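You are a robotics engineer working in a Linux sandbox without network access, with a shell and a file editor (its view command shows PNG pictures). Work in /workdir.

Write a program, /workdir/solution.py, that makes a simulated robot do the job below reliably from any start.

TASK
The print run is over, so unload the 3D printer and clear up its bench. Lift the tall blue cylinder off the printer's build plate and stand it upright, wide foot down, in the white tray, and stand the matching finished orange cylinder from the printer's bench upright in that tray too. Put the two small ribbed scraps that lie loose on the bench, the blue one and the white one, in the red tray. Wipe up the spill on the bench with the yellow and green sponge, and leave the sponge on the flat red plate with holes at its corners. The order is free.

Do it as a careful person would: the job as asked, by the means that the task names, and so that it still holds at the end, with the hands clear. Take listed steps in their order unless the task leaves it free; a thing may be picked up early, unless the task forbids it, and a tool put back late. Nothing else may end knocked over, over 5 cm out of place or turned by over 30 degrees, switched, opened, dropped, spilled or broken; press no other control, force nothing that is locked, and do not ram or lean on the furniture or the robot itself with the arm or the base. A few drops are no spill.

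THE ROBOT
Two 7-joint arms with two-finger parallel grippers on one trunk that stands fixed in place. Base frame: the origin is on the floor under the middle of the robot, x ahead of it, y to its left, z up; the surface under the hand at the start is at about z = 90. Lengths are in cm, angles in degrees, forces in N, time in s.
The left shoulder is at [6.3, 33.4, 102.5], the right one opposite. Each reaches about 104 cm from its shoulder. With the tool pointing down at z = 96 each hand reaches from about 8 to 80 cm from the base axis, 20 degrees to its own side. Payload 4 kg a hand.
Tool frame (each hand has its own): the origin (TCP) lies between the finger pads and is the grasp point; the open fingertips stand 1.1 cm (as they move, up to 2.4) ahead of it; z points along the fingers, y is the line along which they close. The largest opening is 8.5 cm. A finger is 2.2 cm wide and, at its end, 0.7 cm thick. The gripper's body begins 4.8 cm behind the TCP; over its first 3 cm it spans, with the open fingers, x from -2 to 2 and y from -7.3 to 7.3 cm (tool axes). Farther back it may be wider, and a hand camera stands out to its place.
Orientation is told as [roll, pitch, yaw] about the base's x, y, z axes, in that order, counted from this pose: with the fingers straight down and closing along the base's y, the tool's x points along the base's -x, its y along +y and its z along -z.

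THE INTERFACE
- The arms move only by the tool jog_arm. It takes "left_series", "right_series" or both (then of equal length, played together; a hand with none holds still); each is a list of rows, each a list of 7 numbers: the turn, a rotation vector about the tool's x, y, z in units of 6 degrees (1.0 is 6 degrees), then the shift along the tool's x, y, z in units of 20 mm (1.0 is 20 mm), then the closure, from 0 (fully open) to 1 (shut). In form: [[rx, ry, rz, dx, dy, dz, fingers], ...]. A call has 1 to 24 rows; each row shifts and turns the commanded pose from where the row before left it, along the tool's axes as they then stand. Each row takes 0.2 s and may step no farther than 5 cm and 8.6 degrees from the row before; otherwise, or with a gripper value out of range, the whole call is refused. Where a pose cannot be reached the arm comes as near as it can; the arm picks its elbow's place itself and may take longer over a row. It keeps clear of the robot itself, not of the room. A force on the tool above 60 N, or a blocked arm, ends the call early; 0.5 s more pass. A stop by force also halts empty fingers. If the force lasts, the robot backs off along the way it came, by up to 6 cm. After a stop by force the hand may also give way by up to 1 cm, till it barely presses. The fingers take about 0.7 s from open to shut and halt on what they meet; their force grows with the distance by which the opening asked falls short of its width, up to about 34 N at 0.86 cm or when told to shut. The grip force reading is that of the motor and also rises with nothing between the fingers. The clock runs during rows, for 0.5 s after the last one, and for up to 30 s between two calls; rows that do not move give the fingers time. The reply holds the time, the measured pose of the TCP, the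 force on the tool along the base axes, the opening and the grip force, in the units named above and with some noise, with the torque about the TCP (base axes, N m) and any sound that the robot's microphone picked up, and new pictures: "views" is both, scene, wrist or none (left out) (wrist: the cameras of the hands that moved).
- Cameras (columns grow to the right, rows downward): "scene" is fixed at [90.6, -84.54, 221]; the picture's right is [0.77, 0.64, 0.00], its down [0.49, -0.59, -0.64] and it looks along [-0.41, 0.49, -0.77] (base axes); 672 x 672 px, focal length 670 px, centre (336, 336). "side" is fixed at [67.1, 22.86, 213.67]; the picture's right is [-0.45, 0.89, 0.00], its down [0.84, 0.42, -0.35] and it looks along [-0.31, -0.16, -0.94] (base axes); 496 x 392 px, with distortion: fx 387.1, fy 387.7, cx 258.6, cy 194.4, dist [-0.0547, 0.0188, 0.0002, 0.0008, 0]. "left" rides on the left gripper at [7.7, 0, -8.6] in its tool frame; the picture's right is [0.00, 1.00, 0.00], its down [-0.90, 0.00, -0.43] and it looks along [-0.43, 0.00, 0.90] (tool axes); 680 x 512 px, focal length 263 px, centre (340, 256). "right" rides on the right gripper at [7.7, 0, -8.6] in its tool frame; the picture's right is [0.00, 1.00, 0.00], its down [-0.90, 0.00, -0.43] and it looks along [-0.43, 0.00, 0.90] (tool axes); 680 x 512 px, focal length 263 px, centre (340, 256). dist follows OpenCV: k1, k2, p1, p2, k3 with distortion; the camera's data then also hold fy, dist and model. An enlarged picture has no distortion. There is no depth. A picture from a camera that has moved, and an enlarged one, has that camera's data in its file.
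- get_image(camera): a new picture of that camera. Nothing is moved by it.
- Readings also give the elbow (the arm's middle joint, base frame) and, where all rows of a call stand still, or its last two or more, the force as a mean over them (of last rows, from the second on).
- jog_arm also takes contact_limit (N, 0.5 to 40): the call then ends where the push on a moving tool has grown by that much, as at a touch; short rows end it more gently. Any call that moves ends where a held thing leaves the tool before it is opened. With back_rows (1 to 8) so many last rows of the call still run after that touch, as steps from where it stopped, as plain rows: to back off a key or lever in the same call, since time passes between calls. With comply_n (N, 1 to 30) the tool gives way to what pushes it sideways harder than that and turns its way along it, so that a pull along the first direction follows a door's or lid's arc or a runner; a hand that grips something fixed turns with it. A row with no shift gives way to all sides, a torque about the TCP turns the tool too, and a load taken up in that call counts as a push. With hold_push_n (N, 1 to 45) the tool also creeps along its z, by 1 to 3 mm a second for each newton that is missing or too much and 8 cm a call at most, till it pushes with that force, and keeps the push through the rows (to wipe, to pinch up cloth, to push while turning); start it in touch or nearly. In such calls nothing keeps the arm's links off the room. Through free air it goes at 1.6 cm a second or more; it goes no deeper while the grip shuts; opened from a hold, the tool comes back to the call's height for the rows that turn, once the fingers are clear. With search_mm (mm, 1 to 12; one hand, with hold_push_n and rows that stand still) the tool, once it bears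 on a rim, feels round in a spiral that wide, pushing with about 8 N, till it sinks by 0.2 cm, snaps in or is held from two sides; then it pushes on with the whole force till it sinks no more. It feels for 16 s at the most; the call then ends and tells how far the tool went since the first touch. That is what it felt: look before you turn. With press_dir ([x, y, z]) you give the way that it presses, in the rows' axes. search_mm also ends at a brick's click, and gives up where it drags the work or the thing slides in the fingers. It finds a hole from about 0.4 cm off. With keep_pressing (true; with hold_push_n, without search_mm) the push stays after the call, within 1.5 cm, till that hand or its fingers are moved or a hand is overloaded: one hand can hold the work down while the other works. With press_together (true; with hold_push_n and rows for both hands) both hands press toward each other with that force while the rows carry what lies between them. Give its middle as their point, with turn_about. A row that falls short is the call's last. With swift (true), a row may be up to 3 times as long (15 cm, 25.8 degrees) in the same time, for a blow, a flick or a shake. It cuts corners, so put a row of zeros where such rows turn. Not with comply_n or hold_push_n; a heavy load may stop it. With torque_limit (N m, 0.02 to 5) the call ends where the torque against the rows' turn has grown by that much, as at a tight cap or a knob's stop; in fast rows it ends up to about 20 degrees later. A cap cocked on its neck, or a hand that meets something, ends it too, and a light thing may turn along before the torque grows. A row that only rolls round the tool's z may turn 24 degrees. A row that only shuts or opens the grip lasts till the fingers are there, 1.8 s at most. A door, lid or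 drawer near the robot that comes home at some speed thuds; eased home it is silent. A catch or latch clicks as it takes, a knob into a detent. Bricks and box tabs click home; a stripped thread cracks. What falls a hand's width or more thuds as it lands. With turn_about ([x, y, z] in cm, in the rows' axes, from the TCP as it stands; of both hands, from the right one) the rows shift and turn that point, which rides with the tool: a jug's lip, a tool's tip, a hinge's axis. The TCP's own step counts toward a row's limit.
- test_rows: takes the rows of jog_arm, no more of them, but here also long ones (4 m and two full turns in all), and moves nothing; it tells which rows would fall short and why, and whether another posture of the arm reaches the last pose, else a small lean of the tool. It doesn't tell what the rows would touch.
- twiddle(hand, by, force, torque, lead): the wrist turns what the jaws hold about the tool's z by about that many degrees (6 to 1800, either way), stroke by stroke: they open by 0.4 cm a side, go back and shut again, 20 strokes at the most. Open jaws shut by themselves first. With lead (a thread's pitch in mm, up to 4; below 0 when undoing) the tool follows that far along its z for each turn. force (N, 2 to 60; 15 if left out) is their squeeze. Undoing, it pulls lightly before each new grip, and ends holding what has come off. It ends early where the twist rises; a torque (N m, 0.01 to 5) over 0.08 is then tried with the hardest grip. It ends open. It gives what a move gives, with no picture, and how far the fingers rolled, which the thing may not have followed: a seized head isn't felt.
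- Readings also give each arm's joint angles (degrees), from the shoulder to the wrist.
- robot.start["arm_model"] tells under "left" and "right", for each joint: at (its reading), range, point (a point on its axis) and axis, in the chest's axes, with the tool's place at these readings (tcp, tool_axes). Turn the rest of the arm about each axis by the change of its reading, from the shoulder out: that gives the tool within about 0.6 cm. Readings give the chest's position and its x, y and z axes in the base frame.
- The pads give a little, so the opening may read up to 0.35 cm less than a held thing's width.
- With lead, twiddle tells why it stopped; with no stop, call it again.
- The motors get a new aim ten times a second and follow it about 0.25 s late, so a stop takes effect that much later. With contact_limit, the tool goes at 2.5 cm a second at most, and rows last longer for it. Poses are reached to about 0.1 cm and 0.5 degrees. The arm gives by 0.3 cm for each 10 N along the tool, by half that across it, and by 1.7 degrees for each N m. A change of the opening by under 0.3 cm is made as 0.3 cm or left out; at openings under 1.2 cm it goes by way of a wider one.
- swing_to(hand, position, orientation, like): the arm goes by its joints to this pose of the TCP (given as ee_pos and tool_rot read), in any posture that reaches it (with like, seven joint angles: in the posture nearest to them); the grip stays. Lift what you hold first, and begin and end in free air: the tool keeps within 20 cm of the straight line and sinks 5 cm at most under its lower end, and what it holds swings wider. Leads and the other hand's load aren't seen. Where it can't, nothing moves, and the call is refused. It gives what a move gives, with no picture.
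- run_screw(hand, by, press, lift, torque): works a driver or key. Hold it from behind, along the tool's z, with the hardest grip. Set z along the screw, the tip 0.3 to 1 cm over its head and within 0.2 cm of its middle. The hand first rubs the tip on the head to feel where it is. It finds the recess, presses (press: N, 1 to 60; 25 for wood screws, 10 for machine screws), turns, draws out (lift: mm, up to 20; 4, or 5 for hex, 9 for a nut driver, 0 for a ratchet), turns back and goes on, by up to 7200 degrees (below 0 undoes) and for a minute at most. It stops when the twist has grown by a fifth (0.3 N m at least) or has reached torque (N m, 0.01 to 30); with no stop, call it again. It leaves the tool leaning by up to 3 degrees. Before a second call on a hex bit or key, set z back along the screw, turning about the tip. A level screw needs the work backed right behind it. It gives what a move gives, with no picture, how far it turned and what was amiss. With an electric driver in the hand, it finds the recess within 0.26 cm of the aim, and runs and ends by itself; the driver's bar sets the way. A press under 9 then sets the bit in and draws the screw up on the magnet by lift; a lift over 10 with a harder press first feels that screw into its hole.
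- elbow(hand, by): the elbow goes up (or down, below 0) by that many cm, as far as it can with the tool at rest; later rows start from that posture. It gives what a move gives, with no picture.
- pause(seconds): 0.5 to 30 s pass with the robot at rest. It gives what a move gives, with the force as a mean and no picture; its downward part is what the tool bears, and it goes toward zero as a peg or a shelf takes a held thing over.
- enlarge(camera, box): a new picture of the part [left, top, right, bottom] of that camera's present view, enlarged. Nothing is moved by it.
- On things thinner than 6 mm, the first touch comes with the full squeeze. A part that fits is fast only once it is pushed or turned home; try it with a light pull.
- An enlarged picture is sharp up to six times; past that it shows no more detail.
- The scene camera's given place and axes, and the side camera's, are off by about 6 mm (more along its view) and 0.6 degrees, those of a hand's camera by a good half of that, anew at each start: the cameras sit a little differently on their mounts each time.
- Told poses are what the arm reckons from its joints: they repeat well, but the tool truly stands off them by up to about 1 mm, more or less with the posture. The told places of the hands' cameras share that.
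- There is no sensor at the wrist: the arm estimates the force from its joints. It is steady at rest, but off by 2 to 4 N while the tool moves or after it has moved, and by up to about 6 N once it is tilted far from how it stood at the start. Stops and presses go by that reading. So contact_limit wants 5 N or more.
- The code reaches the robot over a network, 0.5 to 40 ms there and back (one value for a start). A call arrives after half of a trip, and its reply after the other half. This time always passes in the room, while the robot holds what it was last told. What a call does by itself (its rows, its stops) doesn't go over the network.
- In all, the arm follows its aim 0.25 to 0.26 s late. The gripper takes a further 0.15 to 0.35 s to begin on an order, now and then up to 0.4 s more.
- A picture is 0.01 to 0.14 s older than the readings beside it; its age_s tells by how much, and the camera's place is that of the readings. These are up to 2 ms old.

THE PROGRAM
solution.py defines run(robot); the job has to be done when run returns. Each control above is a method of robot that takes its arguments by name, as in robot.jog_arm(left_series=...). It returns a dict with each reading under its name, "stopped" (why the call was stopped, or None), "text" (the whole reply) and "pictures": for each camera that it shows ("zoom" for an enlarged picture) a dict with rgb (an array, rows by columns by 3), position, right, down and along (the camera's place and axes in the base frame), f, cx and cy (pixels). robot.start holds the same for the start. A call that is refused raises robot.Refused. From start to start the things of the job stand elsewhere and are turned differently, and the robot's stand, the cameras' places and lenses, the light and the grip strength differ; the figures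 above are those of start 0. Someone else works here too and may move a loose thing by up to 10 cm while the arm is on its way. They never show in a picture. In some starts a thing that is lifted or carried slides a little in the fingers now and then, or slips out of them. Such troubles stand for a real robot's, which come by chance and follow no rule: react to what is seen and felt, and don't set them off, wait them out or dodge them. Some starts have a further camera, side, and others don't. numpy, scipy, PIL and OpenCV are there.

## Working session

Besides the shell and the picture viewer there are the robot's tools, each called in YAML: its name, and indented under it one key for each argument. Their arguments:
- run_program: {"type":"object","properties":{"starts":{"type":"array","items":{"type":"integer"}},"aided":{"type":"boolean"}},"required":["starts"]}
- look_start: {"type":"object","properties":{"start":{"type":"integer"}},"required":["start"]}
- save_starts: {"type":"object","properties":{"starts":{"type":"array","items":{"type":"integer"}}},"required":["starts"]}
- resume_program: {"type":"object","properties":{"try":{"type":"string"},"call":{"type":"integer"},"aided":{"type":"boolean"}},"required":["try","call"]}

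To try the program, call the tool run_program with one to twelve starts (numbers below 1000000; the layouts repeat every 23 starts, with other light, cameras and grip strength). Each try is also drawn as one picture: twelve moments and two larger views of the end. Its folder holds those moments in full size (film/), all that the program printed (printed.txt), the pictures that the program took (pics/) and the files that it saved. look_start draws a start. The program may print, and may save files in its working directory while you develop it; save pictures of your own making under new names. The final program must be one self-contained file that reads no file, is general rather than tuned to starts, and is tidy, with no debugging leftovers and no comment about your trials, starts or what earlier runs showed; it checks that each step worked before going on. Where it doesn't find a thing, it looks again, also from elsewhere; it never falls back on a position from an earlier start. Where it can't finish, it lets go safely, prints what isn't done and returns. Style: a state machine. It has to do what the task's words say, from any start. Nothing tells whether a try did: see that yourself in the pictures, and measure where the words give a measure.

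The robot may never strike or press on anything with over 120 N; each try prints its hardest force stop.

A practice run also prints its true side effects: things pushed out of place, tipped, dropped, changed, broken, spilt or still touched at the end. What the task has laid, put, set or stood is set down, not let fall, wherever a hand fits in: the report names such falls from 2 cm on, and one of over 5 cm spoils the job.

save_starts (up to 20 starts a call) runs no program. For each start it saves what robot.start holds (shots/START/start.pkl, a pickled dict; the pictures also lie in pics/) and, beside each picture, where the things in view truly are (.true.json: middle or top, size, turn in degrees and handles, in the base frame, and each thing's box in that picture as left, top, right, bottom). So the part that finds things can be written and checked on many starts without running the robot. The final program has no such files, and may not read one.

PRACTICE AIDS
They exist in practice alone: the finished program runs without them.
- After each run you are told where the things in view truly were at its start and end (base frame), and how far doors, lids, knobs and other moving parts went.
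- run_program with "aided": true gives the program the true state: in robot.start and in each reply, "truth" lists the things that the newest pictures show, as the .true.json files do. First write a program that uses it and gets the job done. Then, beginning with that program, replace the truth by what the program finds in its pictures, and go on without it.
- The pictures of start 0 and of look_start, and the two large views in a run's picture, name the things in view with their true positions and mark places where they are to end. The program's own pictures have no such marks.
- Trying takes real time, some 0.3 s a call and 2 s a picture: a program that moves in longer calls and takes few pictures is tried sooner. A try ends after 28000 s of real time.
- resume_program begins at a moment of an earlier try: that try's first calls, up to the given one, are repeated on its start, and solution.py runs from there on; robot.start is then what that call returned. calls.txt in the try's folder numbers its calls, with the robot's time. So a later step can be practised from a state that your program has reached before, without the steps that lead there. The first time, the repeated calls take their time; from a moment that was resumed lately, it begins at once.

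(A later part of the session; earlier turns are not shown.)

```bash
cd /workdir && ls && wc -l src/*.py && cat dev/build.py && cat dev/debug.py
```

```text
dev
pics
runs
shots
solution.py
src
start0
   302 src/1_shapes.py
   151 src/2_vision.py
   480 src/3_finders.py
   359 src/4_arm.py
   177 src/5_plans.py
   596 src/6_job.py
  2065 total
import glob,sys
parts=[open(f).read() for f in sorted(glob.glob('/workdir/src/[0-9]*.py'))]
code=''.join(parts).rstrip()+'\n'
open('/workdir/dev/sol.py','w').write(code)
if len(sys.argv)>1:
    for extra in sys.argv[2:]: code+='\n\n'+open(extra).read()
    open('/workdir/solution.py','w').write(code)
import time as _time, pickle as _pk
_LOGF=open('log.txt','w')
def _log(*a):
    _LOGF.write(' '.join(str(x) for x in a)+'\n'); _LOGF.flush()
np.set_printoptions(precision=2,suppress=True,linewidth=200)
_VIEWS=[]
def _wrap(cls,name,after):
    f=getattr(cls,name)
    def g(self,*a,**k):
        t=_time.process_time(); r=f(self,*a,**k); after(self,r,_time.process_time()-t,*a,**k); return r
    setattr(cls,name,g)
def _desc(t): return 'None' if t is None else f'{t.pose.origin} yaw {t.yaw:.0f}'+('' if t.upright else f' axis {t.pose.axes[:,2]}')+(f' area {area(t.outline):.1f}' if t.outline is not None else '')
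def _state(name):
    f=getattr(Job,name)
    def g(self):
        _log('==',name.upper(),self.name,f'call {_N[0]} cpu {_time.process_time():.0f}')
        try: return f(self)
        except Setback as e: _log('!! SETBACK',e); raise
        finally:
            _pk.dump(dict(views=_VIEWS),open('views.pkl','wb'))
    setattr(Job,name,g)
for _s in State:
    if _s is not State.END: _state(_s.name.lower())
_Q=[0]
_nm=Bench.note_moves
def _note_moves(self,view,but):
    old=dict(self.things); _Q[0]=1
    try: _nm(self,view,but)
    finally: _Q[0]=0
    for n,t in self.things.items():
        if old.get(n) is not t: _log('  MOVED',n,_desc(old[n]),'->',_desc(t))
Bench.note_moves=_note_moves
def _found(self,r,t,name,views):
    if _Q[0]: LOG.clear(); return
    _log('  find',name,_desc(r),'|',str([np.round(x,2) if isinstance(x,float) else x for x in LOG[-1:]]).replace('np.float64','').replace('array','')[:150]); LOG.clear()
_wrap(Bench,'find',_found)
def _looked(self,r,t):
    _log(f' look {_N[0]:03d}_{self.hand}',self.present_stance().round().astype(int).tolist(),'w',self.width,'j',np.round(self.joints).astype(int).tolist())
    _VIEWS.append(dict(n=_N[0],hand=self.hand,width=self.width,mount=None if self.mount is None else (self.mount.origin,self.mount.axes),held=None if self.held is None else (self.held.name,self.held.pose.origin,self.held.pose.axes)))
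_wrap(Arm,'look',_looked)
_wrap(Arm,'route',lambda self,r,t,goal,*a,**k: (r is None or t>1.5) and _log('  route',self.hand,self.stance(goal).round(),r and len(r),f'{t:.1f}s'))
_wrap(Arm,'jog',lambda self,r,t,rows,**k: r and _log('  stop',r[11:75],self.tool.origin,'w',self.width))
_wrap(Arm,'untwist',lambda self,r,t,*a,**k: _log('  UNTWIST',self.hand,np.round(self.joints).astype(int).tolist(),self.tool.origin))
_re=Arm.raise_elbow
def _raise(self):
    e=self.elbow.copy(); j=np.round(self.joints).astype(int).tolist(); _re(self)
    if self.highest_elbow(self.tool)[2]-e[2]>4: _log('  ELBOW',self.hand,e,j,'->',self.elbow,np.round(self.joints).astype(int).tolist())
Arm.raise_elbow=_raise
_wrap(Arm,'feel',lambda self,r,t,*a: _log('  feel left',round(r,2),self.tool.origin))
_wrap(Arm,'fingers',lambda self,r,t,o,**k: _log('  fingers',round(o,2),self.width,'z',self.tool.origin[2]))
_wrap(Job,'reach',lambda self,r,t: r is State.GRIP and _log('  grasp',self.arm.hand,self.arm.stance(self.plan.pose),'open',round(self.plan.opening,2),'room',np.round(self.arm.room(self.plan,self.bench.blocks(self.name),0,3),2),f'{t:.1f}s'))
_wrap(Job,'bring_to',lambda self,r,t,arm,p: _log('  place',r and (arm.stance(self.plan.pose).round(1).tolist(),round(float(arm.room(self.plan,self.bench.blocks(PLATE),0,3)),2),round(float(self.plan.cost),1)),f'{t:.1f}s'))
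_wrap(Job,'look_around',lambda self,r,t,arm: _log('  mount',arm.mount.origin,round(bearing(arm.mount.axes[:,0]),2)))
_wrap(Job,'survey',lambda self,r,t: _log('  clutter',[(b.centre.round().tolist(),np.round(b.half,1).tolist()) for b in self.bench.clutter]))
_CL=[None]
def _clutter(self,r,t,v):
    c=[(b.centre.round().tolist(),np.round(b.half).tolist()) for b in self.clutter]
    if [x[0] for x in c]!=_CL[0]: _log('  clutter now',c)
    _CL[0]=[x[0] for x in c]
_wrap(Bench,'note_ground',_clutter)
_wrap(Job,'reach_level',lambda self,r,t,arm,p: _log('  LEVEL',r,arm.hand,np.round(arm.joints).astype(int).tolist()))
_wrap(Job,'way_up',lambda self,r,t,*a: len(r)>2 and _log('  INWARD',r[0].origin,r[1].origin))
_wrap(Job,'stroke',lambda self,r,t,arm,a,b: _log('  stroke',a.origin,b.origin))
_wrap(Job,'is_clean',lambda self,r,t,v: _log('  clean',r,LOG[-1:]))
_fih=find_in_hand
def find_in_hand(view,thing):
    r=_fih(view,thing); _log('  in hand',r and (view.tool.inward(r.middle)-view.tool.inward(thing.middle),turn_between(view.tool.axes.T@thing.pose.axes,view.tool.axes.T@r.pose.axes).round()),np.round(LOG[-1],2)); return r
_fl=find_litter
def find_litter(view,tray,a):
    r=_fl(view,tray,a); _log('  litter',[(b.centre.round(1).tolist(),np.round(b.half,1).tolist()) for b in r]); return r
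_N=[0]
class _Robot:
    def __init__(s,r): s._r=r
    def __getattr__(s,n):
        f=getattr(s._r,n)
        if n in('start','Refused'): return f
        def g(**k):
            _N[0]+=1; r=f(**k)
            if n=='test_rows' and 'fall short' in r['text']: _log('  test:',r['text'][:200].replace('\n',' '))
            if n=='jog_arm' and 'short' in r['text']: _log('  jog:',[x[:220] for x in r['text'].split('\n') if 'short' in x])
            return r
        return g
def print(*a):
    import builtins
    _log('PRINT',*a); s=' '.join(map(str,a)); builtins.print(s if s.startswith('Not') else s[:70])
def run(robot):
    Job(_Robot(robot)).run()
```

```bash
cd /workdir && cat src/6_job.py
```

```text
# ---------------------------------------------------------------------------- the job

CHORES = {WHITE_SCRAP: RED_TRAY, BLUE_SCRAP: RED_TRAY, SPONGE: PLATE,
          BLUE_CYLINDER: WHITE_TRAY, ORANGE_CYLINDER: WHITE_TRAY}
MOST_TRIES, MOST_WIPES, MOST_INSPECTIONS = 9, 6, 3
LOOK_FROM = {WHITE_TRAY: 38, RED_TRAY: 32, PLATE: 31, SPONGE: 29, SPILL: 31, BLUE_SCRAP: 28, WHITE_SCRAP: 28,
             BLUE_CYLINDER: 32, ORANGE_CYLINDER: 32}
WIDTH_HELD = {SPONGE: (4.0, 6.5), **dict.fromkeys(CYLINDERS, (2.6, 3.5)), **dict.fromkeys(SCRAPS, (0.6, 3.4))}
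UNKNOWN_ROOM = [Block(np.array([100.0, 0.0]), 0, (48, 200), 0, 200), Block(np.array([60.0, 0.0]), 0, (45, 200), 0, 106)]


class State(Enum):
    SURVEY = auto()
    CHOOSE = auto()
    FIND = auto()
    REACH = auto()
    DRAW_OUT = auto()
    GRIP = auto()
    WIPE = auto()
    CARRY = auto()
    SET_DOWN = auto()
    CHECK = auto()
    RECOVER = auto()
    GIVE_UP = auto()
    INSPECT = auto()
    FINISH = auto()
    END = auto()


class Job:
    """The state machine: each state is the method of its name, and gives the next state."""

    def __init__(self, robot):
        self.arms = [Arm(robot, hand) for hand in ("right", "left")]
        self.first_views = {arm: View(robot.start["pictures"][arm.hand], arm.tool, arm.width)
                            for arm in self.arms if arm.hand in robot.start["pictures"]}
        self.bench = Bench()
        self.arm, self.name, self.plan = self.arms[0], None, None
        self.done, self.slipped, self.tries = set(), set(), Counter()
        self.wiped = False

    def run(self):
        state = State.SURVEY
        while state is not State.END:
            try:
                state = getattr(self, state.name.lower())()
            except TROUBLES as trouble:
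                print(f"{state.name.lower()} ({self.name}): {trouble}")
                state = State.END if state is State.FINISH else State.RECOVER
        self.report()

    # -- states

    def survey(self):
        """Look over the bench with both hands, find the printer, then the rest."""
        self.tries[State.SURVEY] += 1
        inner_first = sorted(self.arms, key=lambda arm: arm.side * arm.tool.origin[1])
        views = [view for arm in inner_first for view in self.look_around(arm)]
        if not self.find_the_printer(views):
            raise Setback("the printer is nowhere to be seen")
        for name in (RED_TRAY, SPONGE, PLATE, WHITE_TRAY, *CYLINDERS, SPILL, *SCRAPS):
            self.bench.locate(name, views)
        for view in views:
            self.bench.note_ground(view)
        return State.CHOOSE

    def choose(self):
        """Take the chores in turn; one that keeps failing waits till the others have been tried."""
        waiting = [name for name in CHORES if name not in self.done and self.tries[name] < MOST_TRIES]
        if not waiting:
            return State.INSPECT
        self.name = min(waiting, key=lambda name: self.tries[name] // 3)
        return State.FIND

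    def find(self):
        """Look closely at where the thing is to go, and then at the thing."""
        needs_wiping = self.name == SPONGE and not self.wiped and self.tries[SPILL] == 0
        if needs_wiping and not self.sight(SPILL):
            self.tries[SPILL] = MOST_WIPES
        for name in (CHORES[self.name], self.name):
            if not self.sight(name):
                self.tries[self.name] += 2
                raise Setback(f"the {name} is nowhere to be seen")
        fell_there = self.name in self.slipped and self.tries[self.name] < 4
        if self.in_place(self.name) and not self.wants_wiping() and not fell_there:
            self.done.add(self.name)
            return State.CHOOSE
        return State.REACH

    def reach(self):
        """Choose the arm and the grasp, and bring the hand to the start of its way in."""
        thing = self.bench.things[self.name]
        blocks = self.bench.blocks(self.name) + [MAST]
        may_be_drawn = self.name in SCRAPS and thing.pose.origin[2] == BENCH and self.tries[State.DRAW_OUT] < 3
        least, plenty = (0.1, 0.8) if self.name in SCRAPS or self.in_printer(thing) else (0.25, 1.5)
        grasps = list(self.grasps(thing))
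        options = []
        for arm in self.arms:
            for plan in distinct_plans(arm.ranked(grasps, blocks, least + 0.2 * may_be_drawn, plenty), 3):
                cost = plan.cost + self.outlook(arm.imagined(plan, thing)) + self.stretch(arm, thing.middle) / 25
                options.append((cost, arm, plan))
        for _, arm, plan in sorted(options, key=lambda option: option[0]):
            self.take_turn(arm)
            arm.fingers(plan.opening)
            if self.reach_level(arm, plan) if self.in_printer(thing) else self.approach(arm, plan):
                return State.GRIP
        if may_be_drawn:
            return State.DRAW_OUT
        raise Setback("there is no clear way to grasp it")

    def draw_out(self):
        """Slide a scrap that lies too tight for a grasp into the open, under the shut fingertips."""
        self.tries[State.DRAW_OUT] += 1
        scrap, blocks = self.bench.things[self.name], self.bench.blocks(self.name) + [MAST]
        ways, least = self.bench.ways_into_the_open(scrap)[:3], 0.35 - 0.2 * self.tries[State.DRAW_OUT]
        for way, arm in itertools.product(ways, sorted(self.arms, key=lambda arm: self.stretch(arm, scrap.middle))):
            for plan in itertools.islice(arm.ranked(scrap_presses(scrap, way), blocks, least, 0.8), 8):
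                stroke = Plan(plan.pose, -way, 0.0, 0.0)
                if arm.slack(stroke.hover) > 0 and arm.room(stroke, blocks, least, 1) >= least:
                    self.take_turn(arm)
                    arm.fingers(0)
                    if self.approach(arm, plan):
                        self.drag(arm, plan, way)
                        scrap.pose = scrap.pose.shifted(way)
                        return State.FIND
        raise Setback("there is no clear way to grasp it or to draw it out")

    def grip(self):
        """Go in, watching that the thing is still there, close the fingers and lift."""
        arm, plan = self.arm, self.plan
        thing = self.bench.things[self.name]
        arm.way_out = [plan.hover]
        self.follow_thing(thing)
        if self.name in CYLINDERS:
            arm.slide(plan.pose.shifted(-6.2 * unit(plan.way_in)), contact_limit=10)
            self.follow_thing(thing)
        arm.slide(plan.pose.shifted(-1.5 * unit(plan.way_in)), contact_limit=8)
        if arm.feel(plan.pose, 0.3, 7) > 0.35:
            raise Setback("the hand met something on its way in")
        gently = np.arange(plan.opening - 0.7, 1.3, -0.7) if self.name in SCRAPS else ()
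        arm.fingers(SPONGE_SQUEEZED if self.name == SPONGE else 0, by_way_of=gently)
        arm.held = pinched(self.bench.things.pop(self.name), arm.tool)
        if not self.width_fits(arm):
            raise Setback(f"the fingers closed to {arm.width} cm")
        arm.way_out = self.way_up(arm, plan, thing)
        arm.back_out()
        if not self.holds(arm):
            raise Setback("it is not in the hand")
        return State.WIPE if self.wants_wiping() else State.CARRY

    def wipe(self):
        """Rub the sponge over what is left of the spill, then look whether it is gone."""
        arm, spill = self.arm, self.bench.things[SPILL]
        self.tries[SPILL] += 1
        stain = points_within(grown_outline(spill.outline, 0.7), 0.7)
        for start, end in wiping_lanes(arm, stain, self.obstacles(arm)):
            self.stroke(arm, start, end)
        view = self.look_at([arm], spill.outline, max(22, 3 * np.ptp(spill.outline, axis=0).max()))
        if view is None:
            raise Setback("there is no place to see the spill from")
        self.wiped = self.is_clean(view)
        return State.WIPE if self.wants_wiping() else State.CARRY

    def carry(self):
        """Bring the thing over its place, and see that this place has not moved meanwhile."""
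        arm, goal = self.arm, self.bench.things[CHORES[self.name]]
        giving_up = self.tries[self.name] >= MOST_TRIES
        if not any(self.bring_to(arm, self.ways_down(arm, only_resting)) for only_resting in (giving_up, True)):
            raise Setback("there is no clear place to set it down")
        view = self.look(arm)
        if goal.depth_in(arm.load().middle) < 0 or view.sees(goal.skin()).mean() < 0.5:
            return State.SET_DOWN
        seen = self.bench.locate(goal.name, [view])
        if seen is None and not self.sight(goal.name, [arm]):
            raise Setback(f"the {goal.name} is nowhere to be seen")
        if seen is None or moved(goal, seen) > 1.2:
            self.tries[self.name] += 0.5
            return State.CARRY
        return State.SET_DOWN

    def set_down(self):
        """Lower the thing till it bears on what is below, let go and rise clear of it."""
        arm, plan = self.arm, self.plan
        arm.way_out = [plan.hover]
        load = Thing(self.name, plan.pose @ arm.held.pose)
        floor = self.bench.floor_at(load.middle, self.name)
        rest = plan.pose if self.name in SCRAPS else plan.pose.shifted((floor - load.skin()[:, 2].min()) * UP)
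        overshoot = 0.0 if self.name in SCRAPS else 1.5
        left = arm.feel(rest.shifted(1.2 * UP), 1.0, 7)
        early = left + 1.2 if left > 0.3 else arm.feel(rest.shifted(-overshoot * UP), 0.12, 5.5) - overshoot
        if early > 1.1:
            raise Setback(f"it met something {early:.1f} cm above its place")
        self.let_go(arm, plan.opening)
        self.slipped.discard(self.name)
        return State.CHECK

    def check(self):
        """Look at what was set down."""
        if self.sight(self.name) and self.in_place(self.name) and not self.wants_wiping():
            self.done.add(self.name)
        else:
            self.tries[self.name] += 1
        return State.CHOOSE

    def recover(self):
        """After a setback: see whether the hand still holds the thing, and get back into the open."""
        for arm in self.arms:
            arm.settle()
        if self.name is None:
            return State.SURVEY if self.tries[State.SURVEY] < 3 else State.FINISH
        arm = self.arm
        self.tries[self.name] += 1
        if self.plan is not None:
            arm.failures.append(self.plan)
        if self.tries[self.name] > MOST_TRIES + 3:
            return State.FINISH if arm.held is None else State.GIVE_UP
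        if arm.held is not None and not self.holds(arm):
            lost = arm.load()
            arm.held = None
            self.slipped.add(lost.name)
            arm.fingers(CYLINDER_LET_GO if lost.name in CYLINDERS else max(arm.width, 0.5))
            self.bench.things[lost.name] = self.dropped(lost)
        way_out, arm.way_out = arm.way_out, []
        for pose in way_out:
            arm.slide(pose)
        if arm.held is None:
            return State.CHOOSE
        return State.WIPE if self.wants_wiping() else State.CARRY

    def give_up(self):
        """Lower a thing that can't be brought anywhere till it bears, and let go of it there."""
        arm = self.arm
        with suppress(Setback):
            arm.feel(arm.tool.shifted((BENCH - 1.5 - arm.load().skin()[:, 2].min()) * UP), 0.3, 6)
        self.let_go(arm, min(arm.width + 2.5, FULLY_OPEN))
        return State.CHOOSE

    def inspect(self):
        """See that everything is still where it was put, and reopen any chore that does not hold."""
        self.tries[State.INSPECT] += 1
        before = set(self.done)
        for goal in (WHITE_TRAY, RED_TRAY, PLATE):
            names = [name for name in before if CHORES[name] == goal]
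            view = self.look_closely(goal, self.arms) if names else None
            for name in names:
                found = view is not None and self.bench.locate(name, [view]) is not None
                if not (found and self.in_place(name)):
                    self.done.discard(name)
        for spill in self.bench.known(SPILL) if self.wiped else ():
            view = self.look_at(self.arms, spill.outline, LOOK_FROM[SPILL])
            if view is not None and not self.is_clean(view):
                self.wiped = False
                self.done.discard(SPONGE)
        again = self.done != before and self.tries[State.INSPECT] < MOST_INSPECTIONS
        return State.CHOOSE if again else State.FINISH

    def finish(self):
        """Take both hands clear."""
        for arm in (self.arm, self.other(self.arm)):
            self.park(arm)
        return State.END

    def report(self):
        missing = [f"the {name} is not {'on' if goal == PLATE else 'in'} the {goal}"
                   for name, goal in CHORES.items() if name not in self.done]
        missing += [] if self.wiped else ["the spill is not wiped up"]
        print("Not done: " + "; ".join(missing) + "." if missing else "The job is done.")

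    # -- getting about

    def other(self, arm):
        return self.arms[1 - self.arms.index(arm)]

    def obstacles(self, arm):
        room = [] if PRINTER in self.bench.things else UNKNOWN_ROOM
        return self.bench.blocks() + room + self.other(arm).blocks() + [MAST]

    @staticmethod
    def stretch(arm, point):
        return float(np.linalg.norm((point - arm.shoulder)[:2]))

    def go(self, arm, pose, onward=()):
        """Travel to the pose; a load stays over the bench if there is such a way."""
        for least_x in (-np.inf,) if arm.held is None else (self.bench.safe_x, -np.inf):
            poses = arm.route(pose, self.obstacles(arm), onward, least_x)
            if poses is not None:
                arm.travel(poses)
                return True
        return False

    def approach(self, arm, plan, by=None):
        """Take up the plan and go to the start of its way in, directly or by a straight last stretch."""
        self.plan = plan
        if by is None:
            return self.go(arm, plan.hover, [plan.pose])
        if not self.go(arm, by, [plan.hover, plan.pose]):
            return False
        arm.slide(plan.hover)
        return True

    def reach_level(self, arm, plan):
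        """A level hand is only handy in the arm's plain posture, so take that up on the way."""
        if not self.go(arm, arm.threshold(plan.hover)):
            return False
        if not arm.regular or abs(arm.joints[2]) > 25:
            arm.untwist()
        return arm.regular and self.approach(arm, plan) and arm.regular

    def park(self, arm):
        """Take an empty hand out to its own side, where there is room to untwist the arm."""
        if arm.twisted or arm.side * arm.tool.origin[1] < 50 or arm.tool.origin[2] < 120:
            twist = np.clip(arm.present_stance()[3], 35, 325)
            stances = (np.array([x, arm.side * y, 124, twist, 0, 0]) for x, y in ((23, 58), (32, 54)))
            if not any(self.go(arm, arm.pose_of(stance)) for stance in stances):
                raise Setback(f"the {arm.hand} hand cannot get out of the way")
        if arm.twisted:
            arm.untwist(ahead=42)

    def take_turn(self, arm):
        """Make this the working arm, with the other one out of its way."""
        for idle in self.arms:
            if idle.held is None and (idle is not arm or idle.twisted):
                self.park(idle)
        self.arm = arm

    # -- looking

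    def look(self, arm):
        """A picture from the hand; what it holds is measured anew and then left out of account."""
        view = arm.look()
        if arm.held is not None:
            if arm.held.name not in SCRAPS:
                seen = find_in_hand(view, arm.load())
                if seen is not None:
                    arm.take_load(seen)
            view.hide(arm.load())
        return view

    def look_around(self, arm):
        """Pictures of the middle of the bench and of this arm's side; they also calibrate its camera."""
        views = []
        for x, y, yaw in ((35, 14, 0), (33, 45, 45), (30, 58, 85)):
            if self.go(arm, Pose(np.array([x, arm.side * y, 125.0]), attitude(arm.side * yaw))):
                views.append(arm.look())
        if not views:
            raise Setback("the hand cannot get over the bench")
        arm.mount = mount_error(views + [view for owner, view in self.first_views.items() if owner is arm])
        for view in views:
            view.correct(arm.mount)
        return views

    def find_the_printer(self, views):
        """Find the printer's buttons, looking along the bench if need be, and then look at them closely."""
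        found = self.bench.locate(PRINTER, views)
        for y in (-20, -45, -65, 10, 35):
            if found is None:
                view = self.look_at(self.arms, np.array([[62.0, y, PRINT_BUTTON[2]]]), 48, (45, 35, 55))
                found = view and self.bench.locate(PRINTER, [view])
        if found is None:
            return False
        buttons = found.pose.outward(PRINT_BUTTON + lattice([-2], (0, -6), [0]))
        view = self.look_at(self.arms, buttons, 27, (40, 30, 50))
        if view is not None:
            self.bench.locate(PRINTER, [view])
        return True

    def look_at(self, arms, points, distance, pitches=(0, 18, -15, 35), but=None):
        """A view of the points from the nearest of these arms that can get one, or None."""
        sights = self.bench.blocks(but)
        room = self.bench.blocks() + [MAST] + ([] if PRINTER in self.bench.things else UNKNOWN_ROOM)
        for arm in sorted(arms, key=lambda arm: self.stretch(arm, points.mean(0)) - 14 * (arm is self.arm)):
            plans = arm.ranked(viewpoints(arm, points, distance, sights, pitches), room, 2.0, 3.5)
            for plan in itertools.islice(plans, 4):
                self.take_turn(arm)
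                if self.approach(arm, plan):
                    return self.look(arm)
        return None

    def look_closely(self, name, arms):
        """Look at where the thing was last seen; gives the view if it shows the thing."""
        for _ in range(2):
            old = self.bench.things[name]
            if self.in_printer(old):
                view = self.look_at(arms, old.skin()[::7], 44, (62, 55, 70), but=name)
            else:
                view = self.look_at(arms, landmarks(old), LOOK_FROM[name], but=name)
            if view is None:
                return None
            self.bench.note_moves(view, but=[name])
            new = self.bench.locate(name, [view])
            if new is None:
                return None
            self.bench.note_ground(view)
            for tray in self.bench.known(RED_TRAY):
                if name in (RED_TRAY, *SCRAPS) and tray.depth_in(new.middle) > 0:
                    self.bench.litter = find_litter(view, tray, [new] if name in SCRAPS else [])
            if np.linalg.norm(new.middle - old.middle) < 5:
                break
        return view

    def sight(self, name, arms=None):
        """Get a close look at the thing, searching the bench for it if it is not where it was."""
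        arms, printer = arms or self.arms, self.bench.things[PRINTER].pose.origin
        if name == BLUE_CYLINDER and name not in self.bench.things:
            self.bench.things[name] = flat_thing(name, *printer[:2], 0, BUILD_PLATE)
        places = [thing.middle * (1, 1, 0) for thing in self.bench.known(name)]
        if places and self.look_closely(name, arms):
            return True
        grid = [printer + (x, y, 0) for x in (-25, -46) for y in (-12, 12, -38, 38, -64)]
        grid.sort(key=lambda point: np.linalg.norm(point - (places or [printer])[0]))
        for place in [place for place in places if self.bench.in_work_area(place)] + grid:
            view = self.look_at(arms, place + lattice((-2, 2), (-2, 2), [BENCH + 0.5]), 40)
            if view is not None:
                self.bench.note_moves(view, but=[name])
                if self.bench.locate(name, [view]) and self.look_closely(name, arms):
                    return True
        return False

    def follow_thing(self, thing):
        """Look once more at the thing about to be grasped, and aim at where it is now."""
        arm, plan = self.arm, self.plan
        view, old = self.look(arm), self.bench.things[thing.name]
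        blocks = self.bench.blocks(thing.name)
        in_sight = thing.name not in SCRAPS or hidden_share(view.camera.origin, landmarks(old), blocks) < 0.1
        new = self.bench.find(thing.name, [view])
        if new is None and not in_sight:
            return
        if new is None:
            raise Setback("it is no longer there")
        if self.in_printer(new):
            sight = unit((new.middle - view.camera.origin) * (1, 1, 0))
            doubt = 0.4 + 0.003 * np.linalg.norm(new.middle - view.camera.origin) ** 2
            error = np.clip((new.middle - old.middle) @ sight, -doubt, doubt) if doubt > 1.5 else 0
            new = Thing(new.name, new.pose.shifted(-error * sight))
        if moved(old, new) > (1.3 if in_sight and not self.in_printer(new) else 2.0):
            self.bench.things[thing.name] = new
            raise Setback("it has been moved")
        aimed = Plan(plan.pose.shifted(new.middle - old.middle), plan.way_in, plan.opening, plan.cost)
        if in_sight and arm.room(aimed, blocks, 0, 1) > min(0.3, arm.room(plan, blocks, 0, 1) - 0.05):
            self.bench.things[thing.name], plan.pose = new, aimed.pose

    def is_clean(self, view):
        remains, seen = spill_remains(view, self.bench.things[SPILL])
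        return seen > 0.9 and len(remains) < 2

    # -- judging

    def wants_wiping(self):
        return self.name == SPONGE and not self.wiped and self.tries[SPILL] < MOST_WIPES

    @staticmethod
    def in_printer(thing):
        return thing.name in CYLINDERS and thing.upright and thing.pose.origin[2] > BUILD_PLATE - 1

    def in_place(self, name):
        thing, goal = self.bench.things[name], self.bench.things[CHORES[name]]
        if name in CYLINDERS:
            return thing.upright and goal.depth_in(thing.pose.origin) > FOOT_RADIUS + TRAY_WALL - 0.4
        return goal.depth_in(thing.middle) > (3.0 if name == SPONGE else TRAY_WALL + 0.3)

    @staticmethod
    def width_fits(arm):
        low, high = WIDTH_HELD[arm.held.name]
        return low < arm.width < high

    def holds(self, arm):
        """Rigid things show by the opening; the sponge has to be seen between the fingers."""
        arm.settle()
        if not self.width_fits(arm) or arm.held.name != SPONGE:
            return self.width_fits(arm)
        seen = find_in_hand(arm.look(), arm.load())
        if seen is not None:
            arm.take_load(seen)
        return seen is not None

    def dropped(self, thing):
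        """The first place to look for a thing that has left the hand."""
        return flat_thing(thing.name, *thing.middle[:2], thing.yaw, self.bench.floor_at(thing.middle, thing.name))

    # -- handling

    def grasps(self, thing):
        if thing.name in SCRAPS:
            return scrap_grasps(thing)
        if thing.name == SPONGE:
            return sponge_grasps(thing)
        if self.in_printer(thing):
            return printer_grasps(thing, self.bench.things[PRINTER])
        return standing_cylinder_grasps(thing) if thing.upright else fallen_cylinder_grasps(thing)

    def way_up(self, arm, plan, thing):
        """Poses that lift the grasped thing; one at the bench's edge is first taken in from there."""
        if self.in_printer(thing):
            return [arm.tool.shifted(0.8 * UP), plan.hover.shifted(0.8 * UP)]
        if thing.name in SCRAPS and self.bench.things[RED_TRAY].depth_in(thing.middle) > 0:
            return [plan.pose.shifted(-0.62 * plan.way_in)]
        inward = (self.bench.safe_x - thing.middle[0]) * heading(0)
        low = plan.pose.shifted(inward + 1.5 * UP)
        legs = [Plan(low, way, arm.width, 0.0) for way in (inward, plan.way_in + 1.5 * UP)]
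        if inward[0] > 2 and len(list(arm.ranked(legs, self.obstacles(arm), 1.0, 1.0))) == len(legs):
            return [legs[0].hover, low, legs[1].hover]
        return [plan.hover]

    def set_downs(self, arm):
        """Ways to put the held thing in its place."""
        held, goal = arm.held, self.bench.things[CHORES[self.name]]
        if held.name in SCRAPS:
            spots = lattice(np.arange(-3.6, 3.7, 1.2), np.arange(-2.4, 2.5, 1.2), [TRAY_FLOOR])
            places = [(goal.pose.outward(spot), 0.15 * np.linalg.norm(spot)) for spot in spots]
            return loose_set_downs(held, places, min(arm.width, 3.2) + 1.2)
        if held.name == SPONGE:
            top = goal.pose.outward(SIZE[PLATE][2] * UP)
            places = [(top, goal.yaw + half_turn + askew, abs(askew) / 5)
                      for half_turn in (0, 180) for askew in (0, 10, -10, 20, -20)]
            return upright_set_downs(held, places, 4.0, SPONGE_LET_GO)
        others = [thing for thing in self.bench.known(*CYLINDERS) if thing.name != held.name]
        return upright_set_downs(held, tray_places(goal, others), 6.5, CYLINDER_LET_GO)

    def resting_places(self, arm):
        """Ways to put the held thing on a bare part of the bench, where it can be grasped anew."""
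        goal = self.bench.things[CHORES[self.name]]
        places = [(spot, 10 + (np.linalg.norm(spot - goal.middle) + np.linalg.norm(spot - arm.tool.origin)) / 40)
                  for spot in self.bench.bare_spots(2.5 if self.name in SCRAPS else 5.5)]
        nearest = sorted(places, key=lambda place: place[1])[:20]
        if self.name in SCRAPS:
            return loose_set_downs(arm.held, nearest, arm.width + 1.5)
        opening = SPONGE_LET_GO if self.name == SPONGE else CYLINDER_LET_GO
        turned = [(spot, yaw, cost) for spot, cost in places for yaw in range(0, 360, 12)]
        return itertools.chain(upright_set_downs(arm.held, turned, 5.0, opening),
                               loose_set_downs(arm.held, [(spot, cost + 30) for spot, cost in nearest], opening))

    def ways_down(self, arm, only_resting=False):
        """The ways to put the held thing down, the best first."""
        plans = itertools.chain(self.resting_places(arm), () if only_resting else self.set_downs(arm))
        blocks = self.bench.blocks(self.name, *[PLATE] * (self.name == SPONGE)) + [MAST]
        return arm.ranked(plans, blocks, *((0.15, 0.8) if self.name in SCRAPS else (0.7, 2.0)))

    def outlook(self, arm):
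        """The cost of all that this arm still has to do with what it holds."""
        cost = min((plan.cost for plan in itertools.islice(self.ways_down(arm), 1)), default=50)
        if self.wants_wiping():
            places = [(self.bench.things[SPILL].middle, yaw, 0) for yaw in range(0, 360, 30)]
            cost += 20 * all(arm.slack(plan.pose) < 12 for plan in upright_set_downs(arm.held, places, 0, 0))
        return cost

    def bring_to(self, arm, plans):
        return any(self.approach(arm, plan, entry) for plan in itertools.islice(plans, 5)
                   for entry in (*self.low_entries(arm, plan), None))

    def low_entries(self, arm, plan):
        """Poses beside the tray from which a scrap comes in just over the rim, so that it can't fall far."""
        if self.name not in SCRAPS or np.linalg.norm(plan.hover.origin - arm.tool.origin) < 10:
            return []
        stretches = [Plan(plan.hover, 13 * heading(yaw), arm.width, 0.0) for yaw in range(0, 360, 20)]
        for stretch in stretches:
            stretch.cost = np.linalg.norm(stretch.hover.origin - arm.tool.origin) / 5
        return [stretch.hover for stretch in itertools.islice(arm.ranked(stretches, self.obstacles(arm), 0.6, 1.0), 3)]

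    def let_go(self, arm, opening):
        """Open the fingers and rise till they are above the thing."""
        thing = arm.load()
        arm.held = None
        arm.fingers(opening)
        self.bench.things[thing.name] = self.dropped(thing)
        rise = max(thing.skin()[:, 2].max(), BENCH + 3.5) + 3.0 - arm.tool.outward(fingertip(opening) * UP)[2]
        arm.way_out = [arm.tool.shifted(rise * UP)]
        arm.back_out()

    @staticmethod
    def drag(arm, plan, way):
        """Come down on the scrap, draw it that way under a light push, and lift off."""
        arm.way_out = [plan.hover]
        arm.slide(plan.pose.shifted(-1.0 * unit(plan.way_in)), contact_limit=8)
        if arm.feel(plan.pose.shifted(-0.5 * UP), 0.15, 5) > 1.0:
            raise Setback("the hand met something on its way in")
        arm.follow(arm.line(arm.tool.shifted(way), 0.5), hold_push_n=5)
        arm.way_out = [arm.tool.shifted(-plan.way_in)]
        arm.back_out()

    def stroke(self, arm, start, end):
        """Press the sponge on the bench at one end of a lane, and rub to the other end and back."""
        if not self.go(arm, start.shifted(3.0 * UP)):
            return
        arm.way_out = [arm.tool]
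        arm.slide(start.shifted(1.0 * UP), contact_limit=7)
        arm.feel(start.shifted(-0.7 * UP), 0.15, 5)
        for target in (end, start):
            arm.way_out = [Pose(((start.origin + end.origin) / 2) + 3.0 * UP, start.axes)]
            level = target.shifted((arm.tool.origin[2] - target.origin[2]) * UP)
            arm.slide(level, 1.0, hold_push_n=6)
        arm.way_out = [start.shifted(3.0 * UP)]
        arm.back_out()


def run(robot):
    Job(robot).run()
```

```bash
cd /workdir && cat src/4_arm.py
```

```text
# ---------------------------------------------------------------------------- the arms

UPPER_ARM, FOREARM, WRIST_TO_TCP = 42.08, 31.43, 30.95
BENCH_TOP = Block(np.array([60.0, 0.0]), 0, (50, 200), 0, BENCH)
MAST = Block(np.zeros(2), 0, (0, 0), 0, 200, 6)


@dataclass(eq=False)
class Plan:
    """A pose for the tool, the straight way in to it, and the opening of the fingers there."""
    pose: Pose
    way_in: np.ndarray
    opening: float
    cost: float

    @property
    def hover(self):
        return self.pose.shifted(-self.way_in)

    def resembles(self, other):
        near = np.linalg.norm(self.pose.origin - other.pose.origin) < 3.5
        return near and angle_between(self.pose.axes, other.pose.axes) < 25


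def pinched(thing, tool):
    """The thing in the tool's frame as closing fingers leave it: square to the pads and midway between them."""
    pose = tool.inverse() @ thing.pose
    up = pose.axes[:, 2]
    pose = Pose(np.zeros(3), Rotation.from_rotvec(np.cross(up, unit(up * (1, 0, 1)))).as_matrix()) @ pose
    return Thing(thing.name, pose.shifted(pose.origin * (0, -1, 0)))


def ways_between(start, end, passable):
    """Passable chains of stances: first the plain ones that rise over things, then ones found by search."""
    top = max(start[2], end[2])
    lifts = sorted(itertools.product((0, 3, 6, 10, 15, 21), (0, 7, -7, 14, -14)), key=lambda p: p[0] + abs(p[1]) / 3)
    plain = [[]] + [[np.array([stance[0] - back, stance[1], top + rise, *stance[3:]]) for stance in (start, end)]
                    for rise, back in lifts]
    chains = ([start, *vias, end] for vias in plain)
    yield from itertools.islice((chain for chain in chains if passable(*chain)), 2)
    dice = np.random.default_rng(0)
    while (chain := search_way(start, end, passable, dice)) is not None:
        short = [chain[0]]
        while len(chain) > 1:
            skip = next(i for i in range(len(chain) - 1, 0, -1) if i == 1 or passable(chain[0], chain[i]))
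            chain = chain[skip:]
            short.append(chain[0])
        yield short


def search_way(start, end, passable, dice):
    """Grow a tree of passable steps from either end till the two can be joined."""
    weights = np.array([1, 1, 1, 0.25, 0.35, 0.35])
    trees = [[[start]], [[end]]]

    def nearest(tree, stance):
        return min(tree, key=lambda branch: np.linalg.norm((branch[-1] - stance) * weights))
    for turn in range(400):
        target = start + dice.uniform(-0.1, 1.1, 6) * (end - start) + dice.normal((0, 0, 6, 0, 0, 0), (10, 10, 6, 35, 18, 18))
        branch = nearest(trees[turn % 2], target)
        step = (target - branch[-1]) * min(1, dice.uniform(4, 20) / np.linalg.norm((target - branch[-1]) * weights))
        if passable(branch[-1], branch[-1] + step):
            branch = branch + [branch[-1] + step]
            trees[turn % 2].append(branch)
            other = nearest(trees[1 - turn % 2], branch[-1])
            if passable(branch[-1], other[-1]):
                return (branch + other[::-1])[::-1 if turn % 2 else 1]
    return None


class Arm:
    """One arm: its readings, its moves and its camera."""

    def __init__(self, robot, hand):
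        self.robot, self.hand, self.side = robot, hand, SIDE[hand]
        self.shoulder = np.add(robot.start["chest position"], robot.start["arm_model"][hand]["point"][1])
        self.closure = 0.0
        self.held = None
        self.way_out, self.failures = [], []
        self.mount = None
        self.read(robot.start)

    def read(self, reply):
        turn = Rotation.from_euler("xyz", reply[self.hand + "_tool_rot"], degrees=True)
        self.tool = Pose(np.array(reply[self.hand + "_ee_pos"], float), turn.as_matrix() @ FINGERS_DOWN)
        self.width = reply[self.hand + "_width"]
        self.joints = reply[self.hand + "_joint angles"]
        self.elbow = np.array(reply[self.hand + "_elbow"], float)

    def settle(self):
        self.read(self.robot.pause(seconds=0.5))

    def look(self):
        picture = self.robot.get_image(camera=self.hand)["pictures"][self.hand]
        return View(picture, self.tool, self.width, self.mount)

    def load(self):
        """The held thing where it is now."""
        return Thing(self.held.name, self.tool @ self.held.pose)

    def take_load(self, thing):
        self.held = Thing(thing.name, self.tool.inverse() @ thing.pose)

    def cloud(self, opening=None):
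        hand = hand_cloud(round(self.width if opening is None else opening, 1))
        return hand if self.held is None else np.vstack([hand, self.held.skin()])

    def blocks(self):
        """The arm as an obstacle for the other one."""
        joints = [self.shoulder - 15 * UP, self.elbow, self.wrist(self.tool), self.tool.outward((0, 0, -5))]
        beads = np.vstack([np.linspace(a, b, 5) for a, b in zip(joints, joints[1:])])
        return [Block(bead, 0, (0, 0), bead[2] - 9, bead[2] + 9, 9) for bead in beads]

    # -- postures

    @staticmethod
    def wrist(pose):
        return pose.outward((0, 0, -WRIST_TO_TCP))

    def highest_elbow(self, pose):
        reach = self.wrist(pose) - self.shoulder
        span = np.linalg.norm(reach)
        along = min((UPPER_ARM ** 2 - FOREARM ** 2 + span ** 2) / (2 * span), UPPER_ARM)
        upward = unit(UP * span ** 2 - reach[2] * reach)
        return self.shoulder + along * reach / span + np.sqrt(UPPER_ARM ** 2 - along ** 2) * upward

    def slack(self, pose):
        """By how many degrees the joints keep off their limits in this pose, with the elbow up."""
        wrist = self.wrist(pose)
        reach = wrist - self.shoulder
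        span = np.linalg.norm(reach)
        off_trunk = max(wrist[0] - 7, self.side * wrist[1] - 45)
        stretch = 6 * min(span - 27, UPPER_ARM + FOREARM - 1.5 - span, off_trunk)
        if stretch < -6:
            return stretch
        normal = heading(bearing(reach) + 90)
        forearm = unit(wrist - self.highest_elbow(pose))
        hinge = unit(np.cross(forearm, pose.axes[:, 2]))
        bend, roll, twist = np.degrees(np.arccos(np.clip(
            [forearm @ pose.axes[:, 2], hinge @ normal, -hinge @ pose.axes[:, 1]], -1, 1)))
        return min(stretch, 2 * (115 - bend), bend - 15, 168 - roll, 168 - twist)

    def stance(self, pose):
        """A pose as [x, y, z, twist, lean x, lean y]. The twist counts from where the last joint runs out."""
        pointing = pose.axes[:, 2]
        lean = np.degrees(np.arccos(np.clip(-pointing[2], -1, 1))) * unit(pointing[:2])
        yaw = bearing(-(tip_over(lean).T @ pose.axes)[:, 0])
        return np.array([*pose.origin, (yaw - bearing(self.wrist(pose) - self.shoulder)) % 360, *lean])

    def present_stance(self):
        stance = self.stance(self.tool)
        stance[3] += 360 * round((180 - self.side * self.joints[6] - stance[3]) / 360)
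        return stance

    def pose_of(self, stance):
        wrist = self.wrist(Pose(stance[:3], attitude(0, stance[4:])))
        return Pose(stance[:3], attitude(stance[3] + bearing(wrist - self.shoulder), stance[4:]))

    # -- planning

    def ranked(self, plans, blocks, least, plenty):
        """The plans that the arm can follow with `least` room or more, the best first."""
        heap = [(plan.cost, number, 0, plan) for number, plan in enumerate(plans)]
        heapq.heapify(heap)
        twist = self.stance(self.tool)[3]
        while heap:
            cost, number, checks, plan = heapq.heappop(heap)
            if checks == 0:
                slack = min(self.slack(plan.pose), self.slack(plan.hover))
                if slack > 0:
                    cost += max(0, 25 - slack) / 25 + self.effort(self.stance(plan.hover)[3] - twist)
                    cost += 3 * sum(plan.resembles(failure) for failure in self.failures)
                    heapq.heappush(heap, (cost, number, 1, plan))
            elif checks == 1:
                room = self.room(plan, blocks, least, plenty)
                if room >= least:
                    heapq.heappush(heap, (cost + 4 * (plenty - room) / plenty, number, 2, plan))
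            else:
                yield replace(plan, cost=cost)

    def effort(self, twist):
        """The cost of twisting the hand so far; a level hand would turn its load upside down by it."""
        if self.held is None:
            return abs(twist) / 300
        return abs(twist) / 120 + 20 * (abs(twist) > 100 and self.tool.axes[2, 2] > -0.5)

    def imagined(self, plan, thing):
        """This arm as it would be after taking the thing by that plan."""
        arm = copy.copy(self)
        arm.tool, arm.held, arm.width = plan.hover, pinched(thing, plan.pose), 3.0
        return arm

    def room(self, plan, blocks, least, plenty):
        cloud = self.cloud(plan.opening)
        points = plan.pose.outward(cloud)
        if points[cloud[:, 2] < -6, 2].min() < BENCH + 0.8:
            return -1
        room = clearance(points, blocks, plenty)
        if room < least:
            return room
        shares = np.linspace(0, 1, 2 + int(np.linalg.norm(plan.way_in) / 1.5))[1:]
        return min(room, clearance(points - shares[:, None, None] * plan.way_in, blocks, plenty).min())

    def sweep(self, start, end):
        """The poses, a row apart, from one stance to another."""
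        count = int(max(np.linalg.norm(end[:3] - start[:3]) / 3.3, np.abs(end - start)[3:].max() / 7)) + 1
        while True:
            poses = [self.pose_of(stance) for stance in np.linspace(start, end, count + 1)]
            turn = max(angle_between(a.axes, b.axes) for a, b in zip(poses, poses[1:]))
            if turn < 7.5 or count > 150:
                return poses
            count = int(count * turn / 7) + 1

    def route(self, goal, blocks, onward=(), least_x=-np.inf, margin=2.5):
        """Poses that lead to the goal clear of everything, with the onward poses then in reach; or None."""
        start, end, cloud = self.present_stance(), self.stance(goal), self.cloud()
        least_x = min(least_x, start[0], end[0])
        blocks = blocks + [BENCH_TOP]
        ends = [(pose.origin, clearance(pose.outward(cloud), blocks, margin)) for pose in (self.tool, goal)]
        if ends[1][1] < -0.5:
            return None
        least_slack = min(0, self.slack(self.tool) - 2)

        def passable(*stances):
            if any(stance[0] < least_x for stance in stances):
                return False
            for poses in (self.sweep(a, b) for a, b in zip(stances, stances[1:])):
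                if any(self.slack(pose) < least_slack for pose in poses):
                    return False
                points = np.array([pose.outward(cloud) for pose in poses])
                origins = np.array([pose.origin for pose in poses])
                wanted = np.min([room + 0.15 * np.linalg.norm(origins - origin, axis=1) for origin, room in ends], 0)
                wanted = np.minimum(wanted, margin) - 0.15
                points = np.concatenate([points, (points[1:] + points[:-1]) / 2])
                if np.any(clearance(points, blocks, margin) < np.r_[wanted, np.minimum(wanted[1:], wanted[:-1]) - 0.1]):
                    return False
            return True

        for stances in itertools.islice(ways_between(start, end, passable), 4):
            poses = [pose for a, b in zip(stances, stances[1:]) for pose in self.sweep(a, b)[1:]]
            if self.reaches(poses, onward):
                return poses
        return None

    def reaches(self, poses, onward):
        picked = [*poses[::-1][::len(poses) // 22 + 1][::-1], *onward]
        try:
            reply = self.robot.test_rows(**{self.hand + "_series": self.rows(picked)})
        except self.robot.Refused:
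            return True
        return "fall short" not in reply["text"]

    # -- moving

    def rows(self, poses):
        return [[*map(float, turn_between(a.axes, b.axes) / 6), *map(float, a.inward(b.origin) / 2), self.closure]
                for a, b in zip([self.tool, *poses], poses)]

    def jog(self, rows, **options):
        """Play the rows; gives the reason if they were stopped."""
        try:
            reply = self.robot.jog_arm(**{self.hand + "_series": rows}, **options)
        except self.robot.Refused as refusal:
            raise Setback(f"the move was refused: {refusal}") from refusal
        self.read(reply)
        return reply["stopped"]

    def follow(self, poses, **options):
        for first in range(0, len(poses), 24):
            part = poses[first:first + 24]
            stopped = self.jog(self.rows(part), **options)
            if stopped:
                return stopped
            if np.linalg.norm(self.tool.origin - part[-1].origin) > 1.0 \
                    or angle_between(self.tool.axes, part[-1].axes) > 3:
                return "the arm fell short"
        return None

    def line(self, goal, step):
        shift, turn = goal.origin - self.tool.origin, turn_between(self.tool.axes, goal.axes)
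        count = int(max(np.linalg.norm(shift) / step, np.linalg.norm(turn) / 5)) + 1
        return [Pose(self.tool.origin + share * shift,
                     self.tool.axes @ Rotation.from_rotvec(share * turn, degrees=True).as_matrix())
                for share in np.arange(1, count + 1) / count]

    def move(self, poses, **options):
        stopped = self.follow(poses, **options)
        if stopped:
            raise Setback(stopped)

    def travel(self, poses):
        """Move through free air with the elbow kept up; a level hand lets it sag soonest."""
        count = 8 if min(self.wrist(pose)[2] for pose in poses) < 118 else 24
        for first in range(0, len(poses), count):
            self.raise_elbow()
            self.move(poses[first:first + count])
        self.raise_elbow()

    @property
    def sag(self):
        return float(self.highest_elbow(self.tool)[2] - self.elbow[2])

    def raise_elbow(self):
        if self.sag > 4:
            with suppress(self.robot.Refused):
                self.read(self.robot.elbow(hand=self.hand, by=min(self.sag, 20)))
        if self.sag > 15 and self.elbow[2] < BENCH + 20:
            raise Setback("the elbow hangs too low to go on")

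    @property
    def twisted(self):
        """Whether the shoulder's first and third joints have wound up against each other."""
        return not -65 < self.joints[0] + self.joints[2] < 112

    @property
    def regular(self):
        """Whether the upper arm leans toward the hand, and the wrist is bent the usual way."""
        return self.joints[1] > 0 and abs(self.joints[2]) < 60 and self.joints[5] > 20

    def threshold(self, pose):
        """A pose with the fingers down from which the hand gets to this level one by hardly more than tipping up."""
        outward = heading(bearing(self.wrist(pose) - self.shoulder))
        x, y, _ = self.shoulder + 38 * outward
        return self.pose_of(np.array([x, y, 122, np.clip(self.stance(pose)[3], 25, 335), 0, 0]))

    def untwist(self, ahead=0):
        """With the fingers down, swing to the plain posture, the first joint so many degrees ahead inward."""
        reach = self.wrist(self.tool) - self.shoulder
        tilt = 90 - np.degrees(np.arcsin((self.highest_elbow(self.tool) - self.shoulder)[2] / UPPER_ARM))
        like = [ahead - self.side * bearing(reach), float(tilt), ahead, self.joints[3], 0,
                180 - float(tilt) - self.joints[3], self.side * (180 - float(self.present_stance()[3]))]
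        turn = Rotation.from_matrix(self.tool.axes @ FINGERS_DOWN).as_euler("xyz", degrees=True)
        with suppress(self.robot.Refused):
            self.read(self.robot.swing_to(hand=self.hand, position=self.tool.origin.tolist(),
                                          orientation=turn.tolist(), like=like))

    def slide(self, goal, step=1.5, **options):
        self.move(self.line(goal, step), **options)

    def feel(self, goal, step, force):
        """Move gently toward the goal till something is touched; gives the way that is left."""
        stopped = self.follow(self.line(goal, step), contact_limit=force)
        if stopped and "as much as was asked" not in stopped:
            raise Setback(stopped)
        return float(np.linalg.norm(goal.origin - self.tool.origin))

    def fingers(self, opening, by_way_of=()):
        closures = np.clip(1 - np.array([*by_way_of, opening, opening]) / FULLY_OPEN, 0, 1).tolist()
        if abs(closures[-1] - self.closure) > 0.01:
            self.closure = closures[-1]
            self.jog([[0.0] * 6 + [closure] for closure in closures])

    def back_out(self):
        """Leave a tight place by the way that was noted on going in."""
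        while self.way_out:
            self.slide(self.way_out[0])
            self.way_out.pop(0)
```

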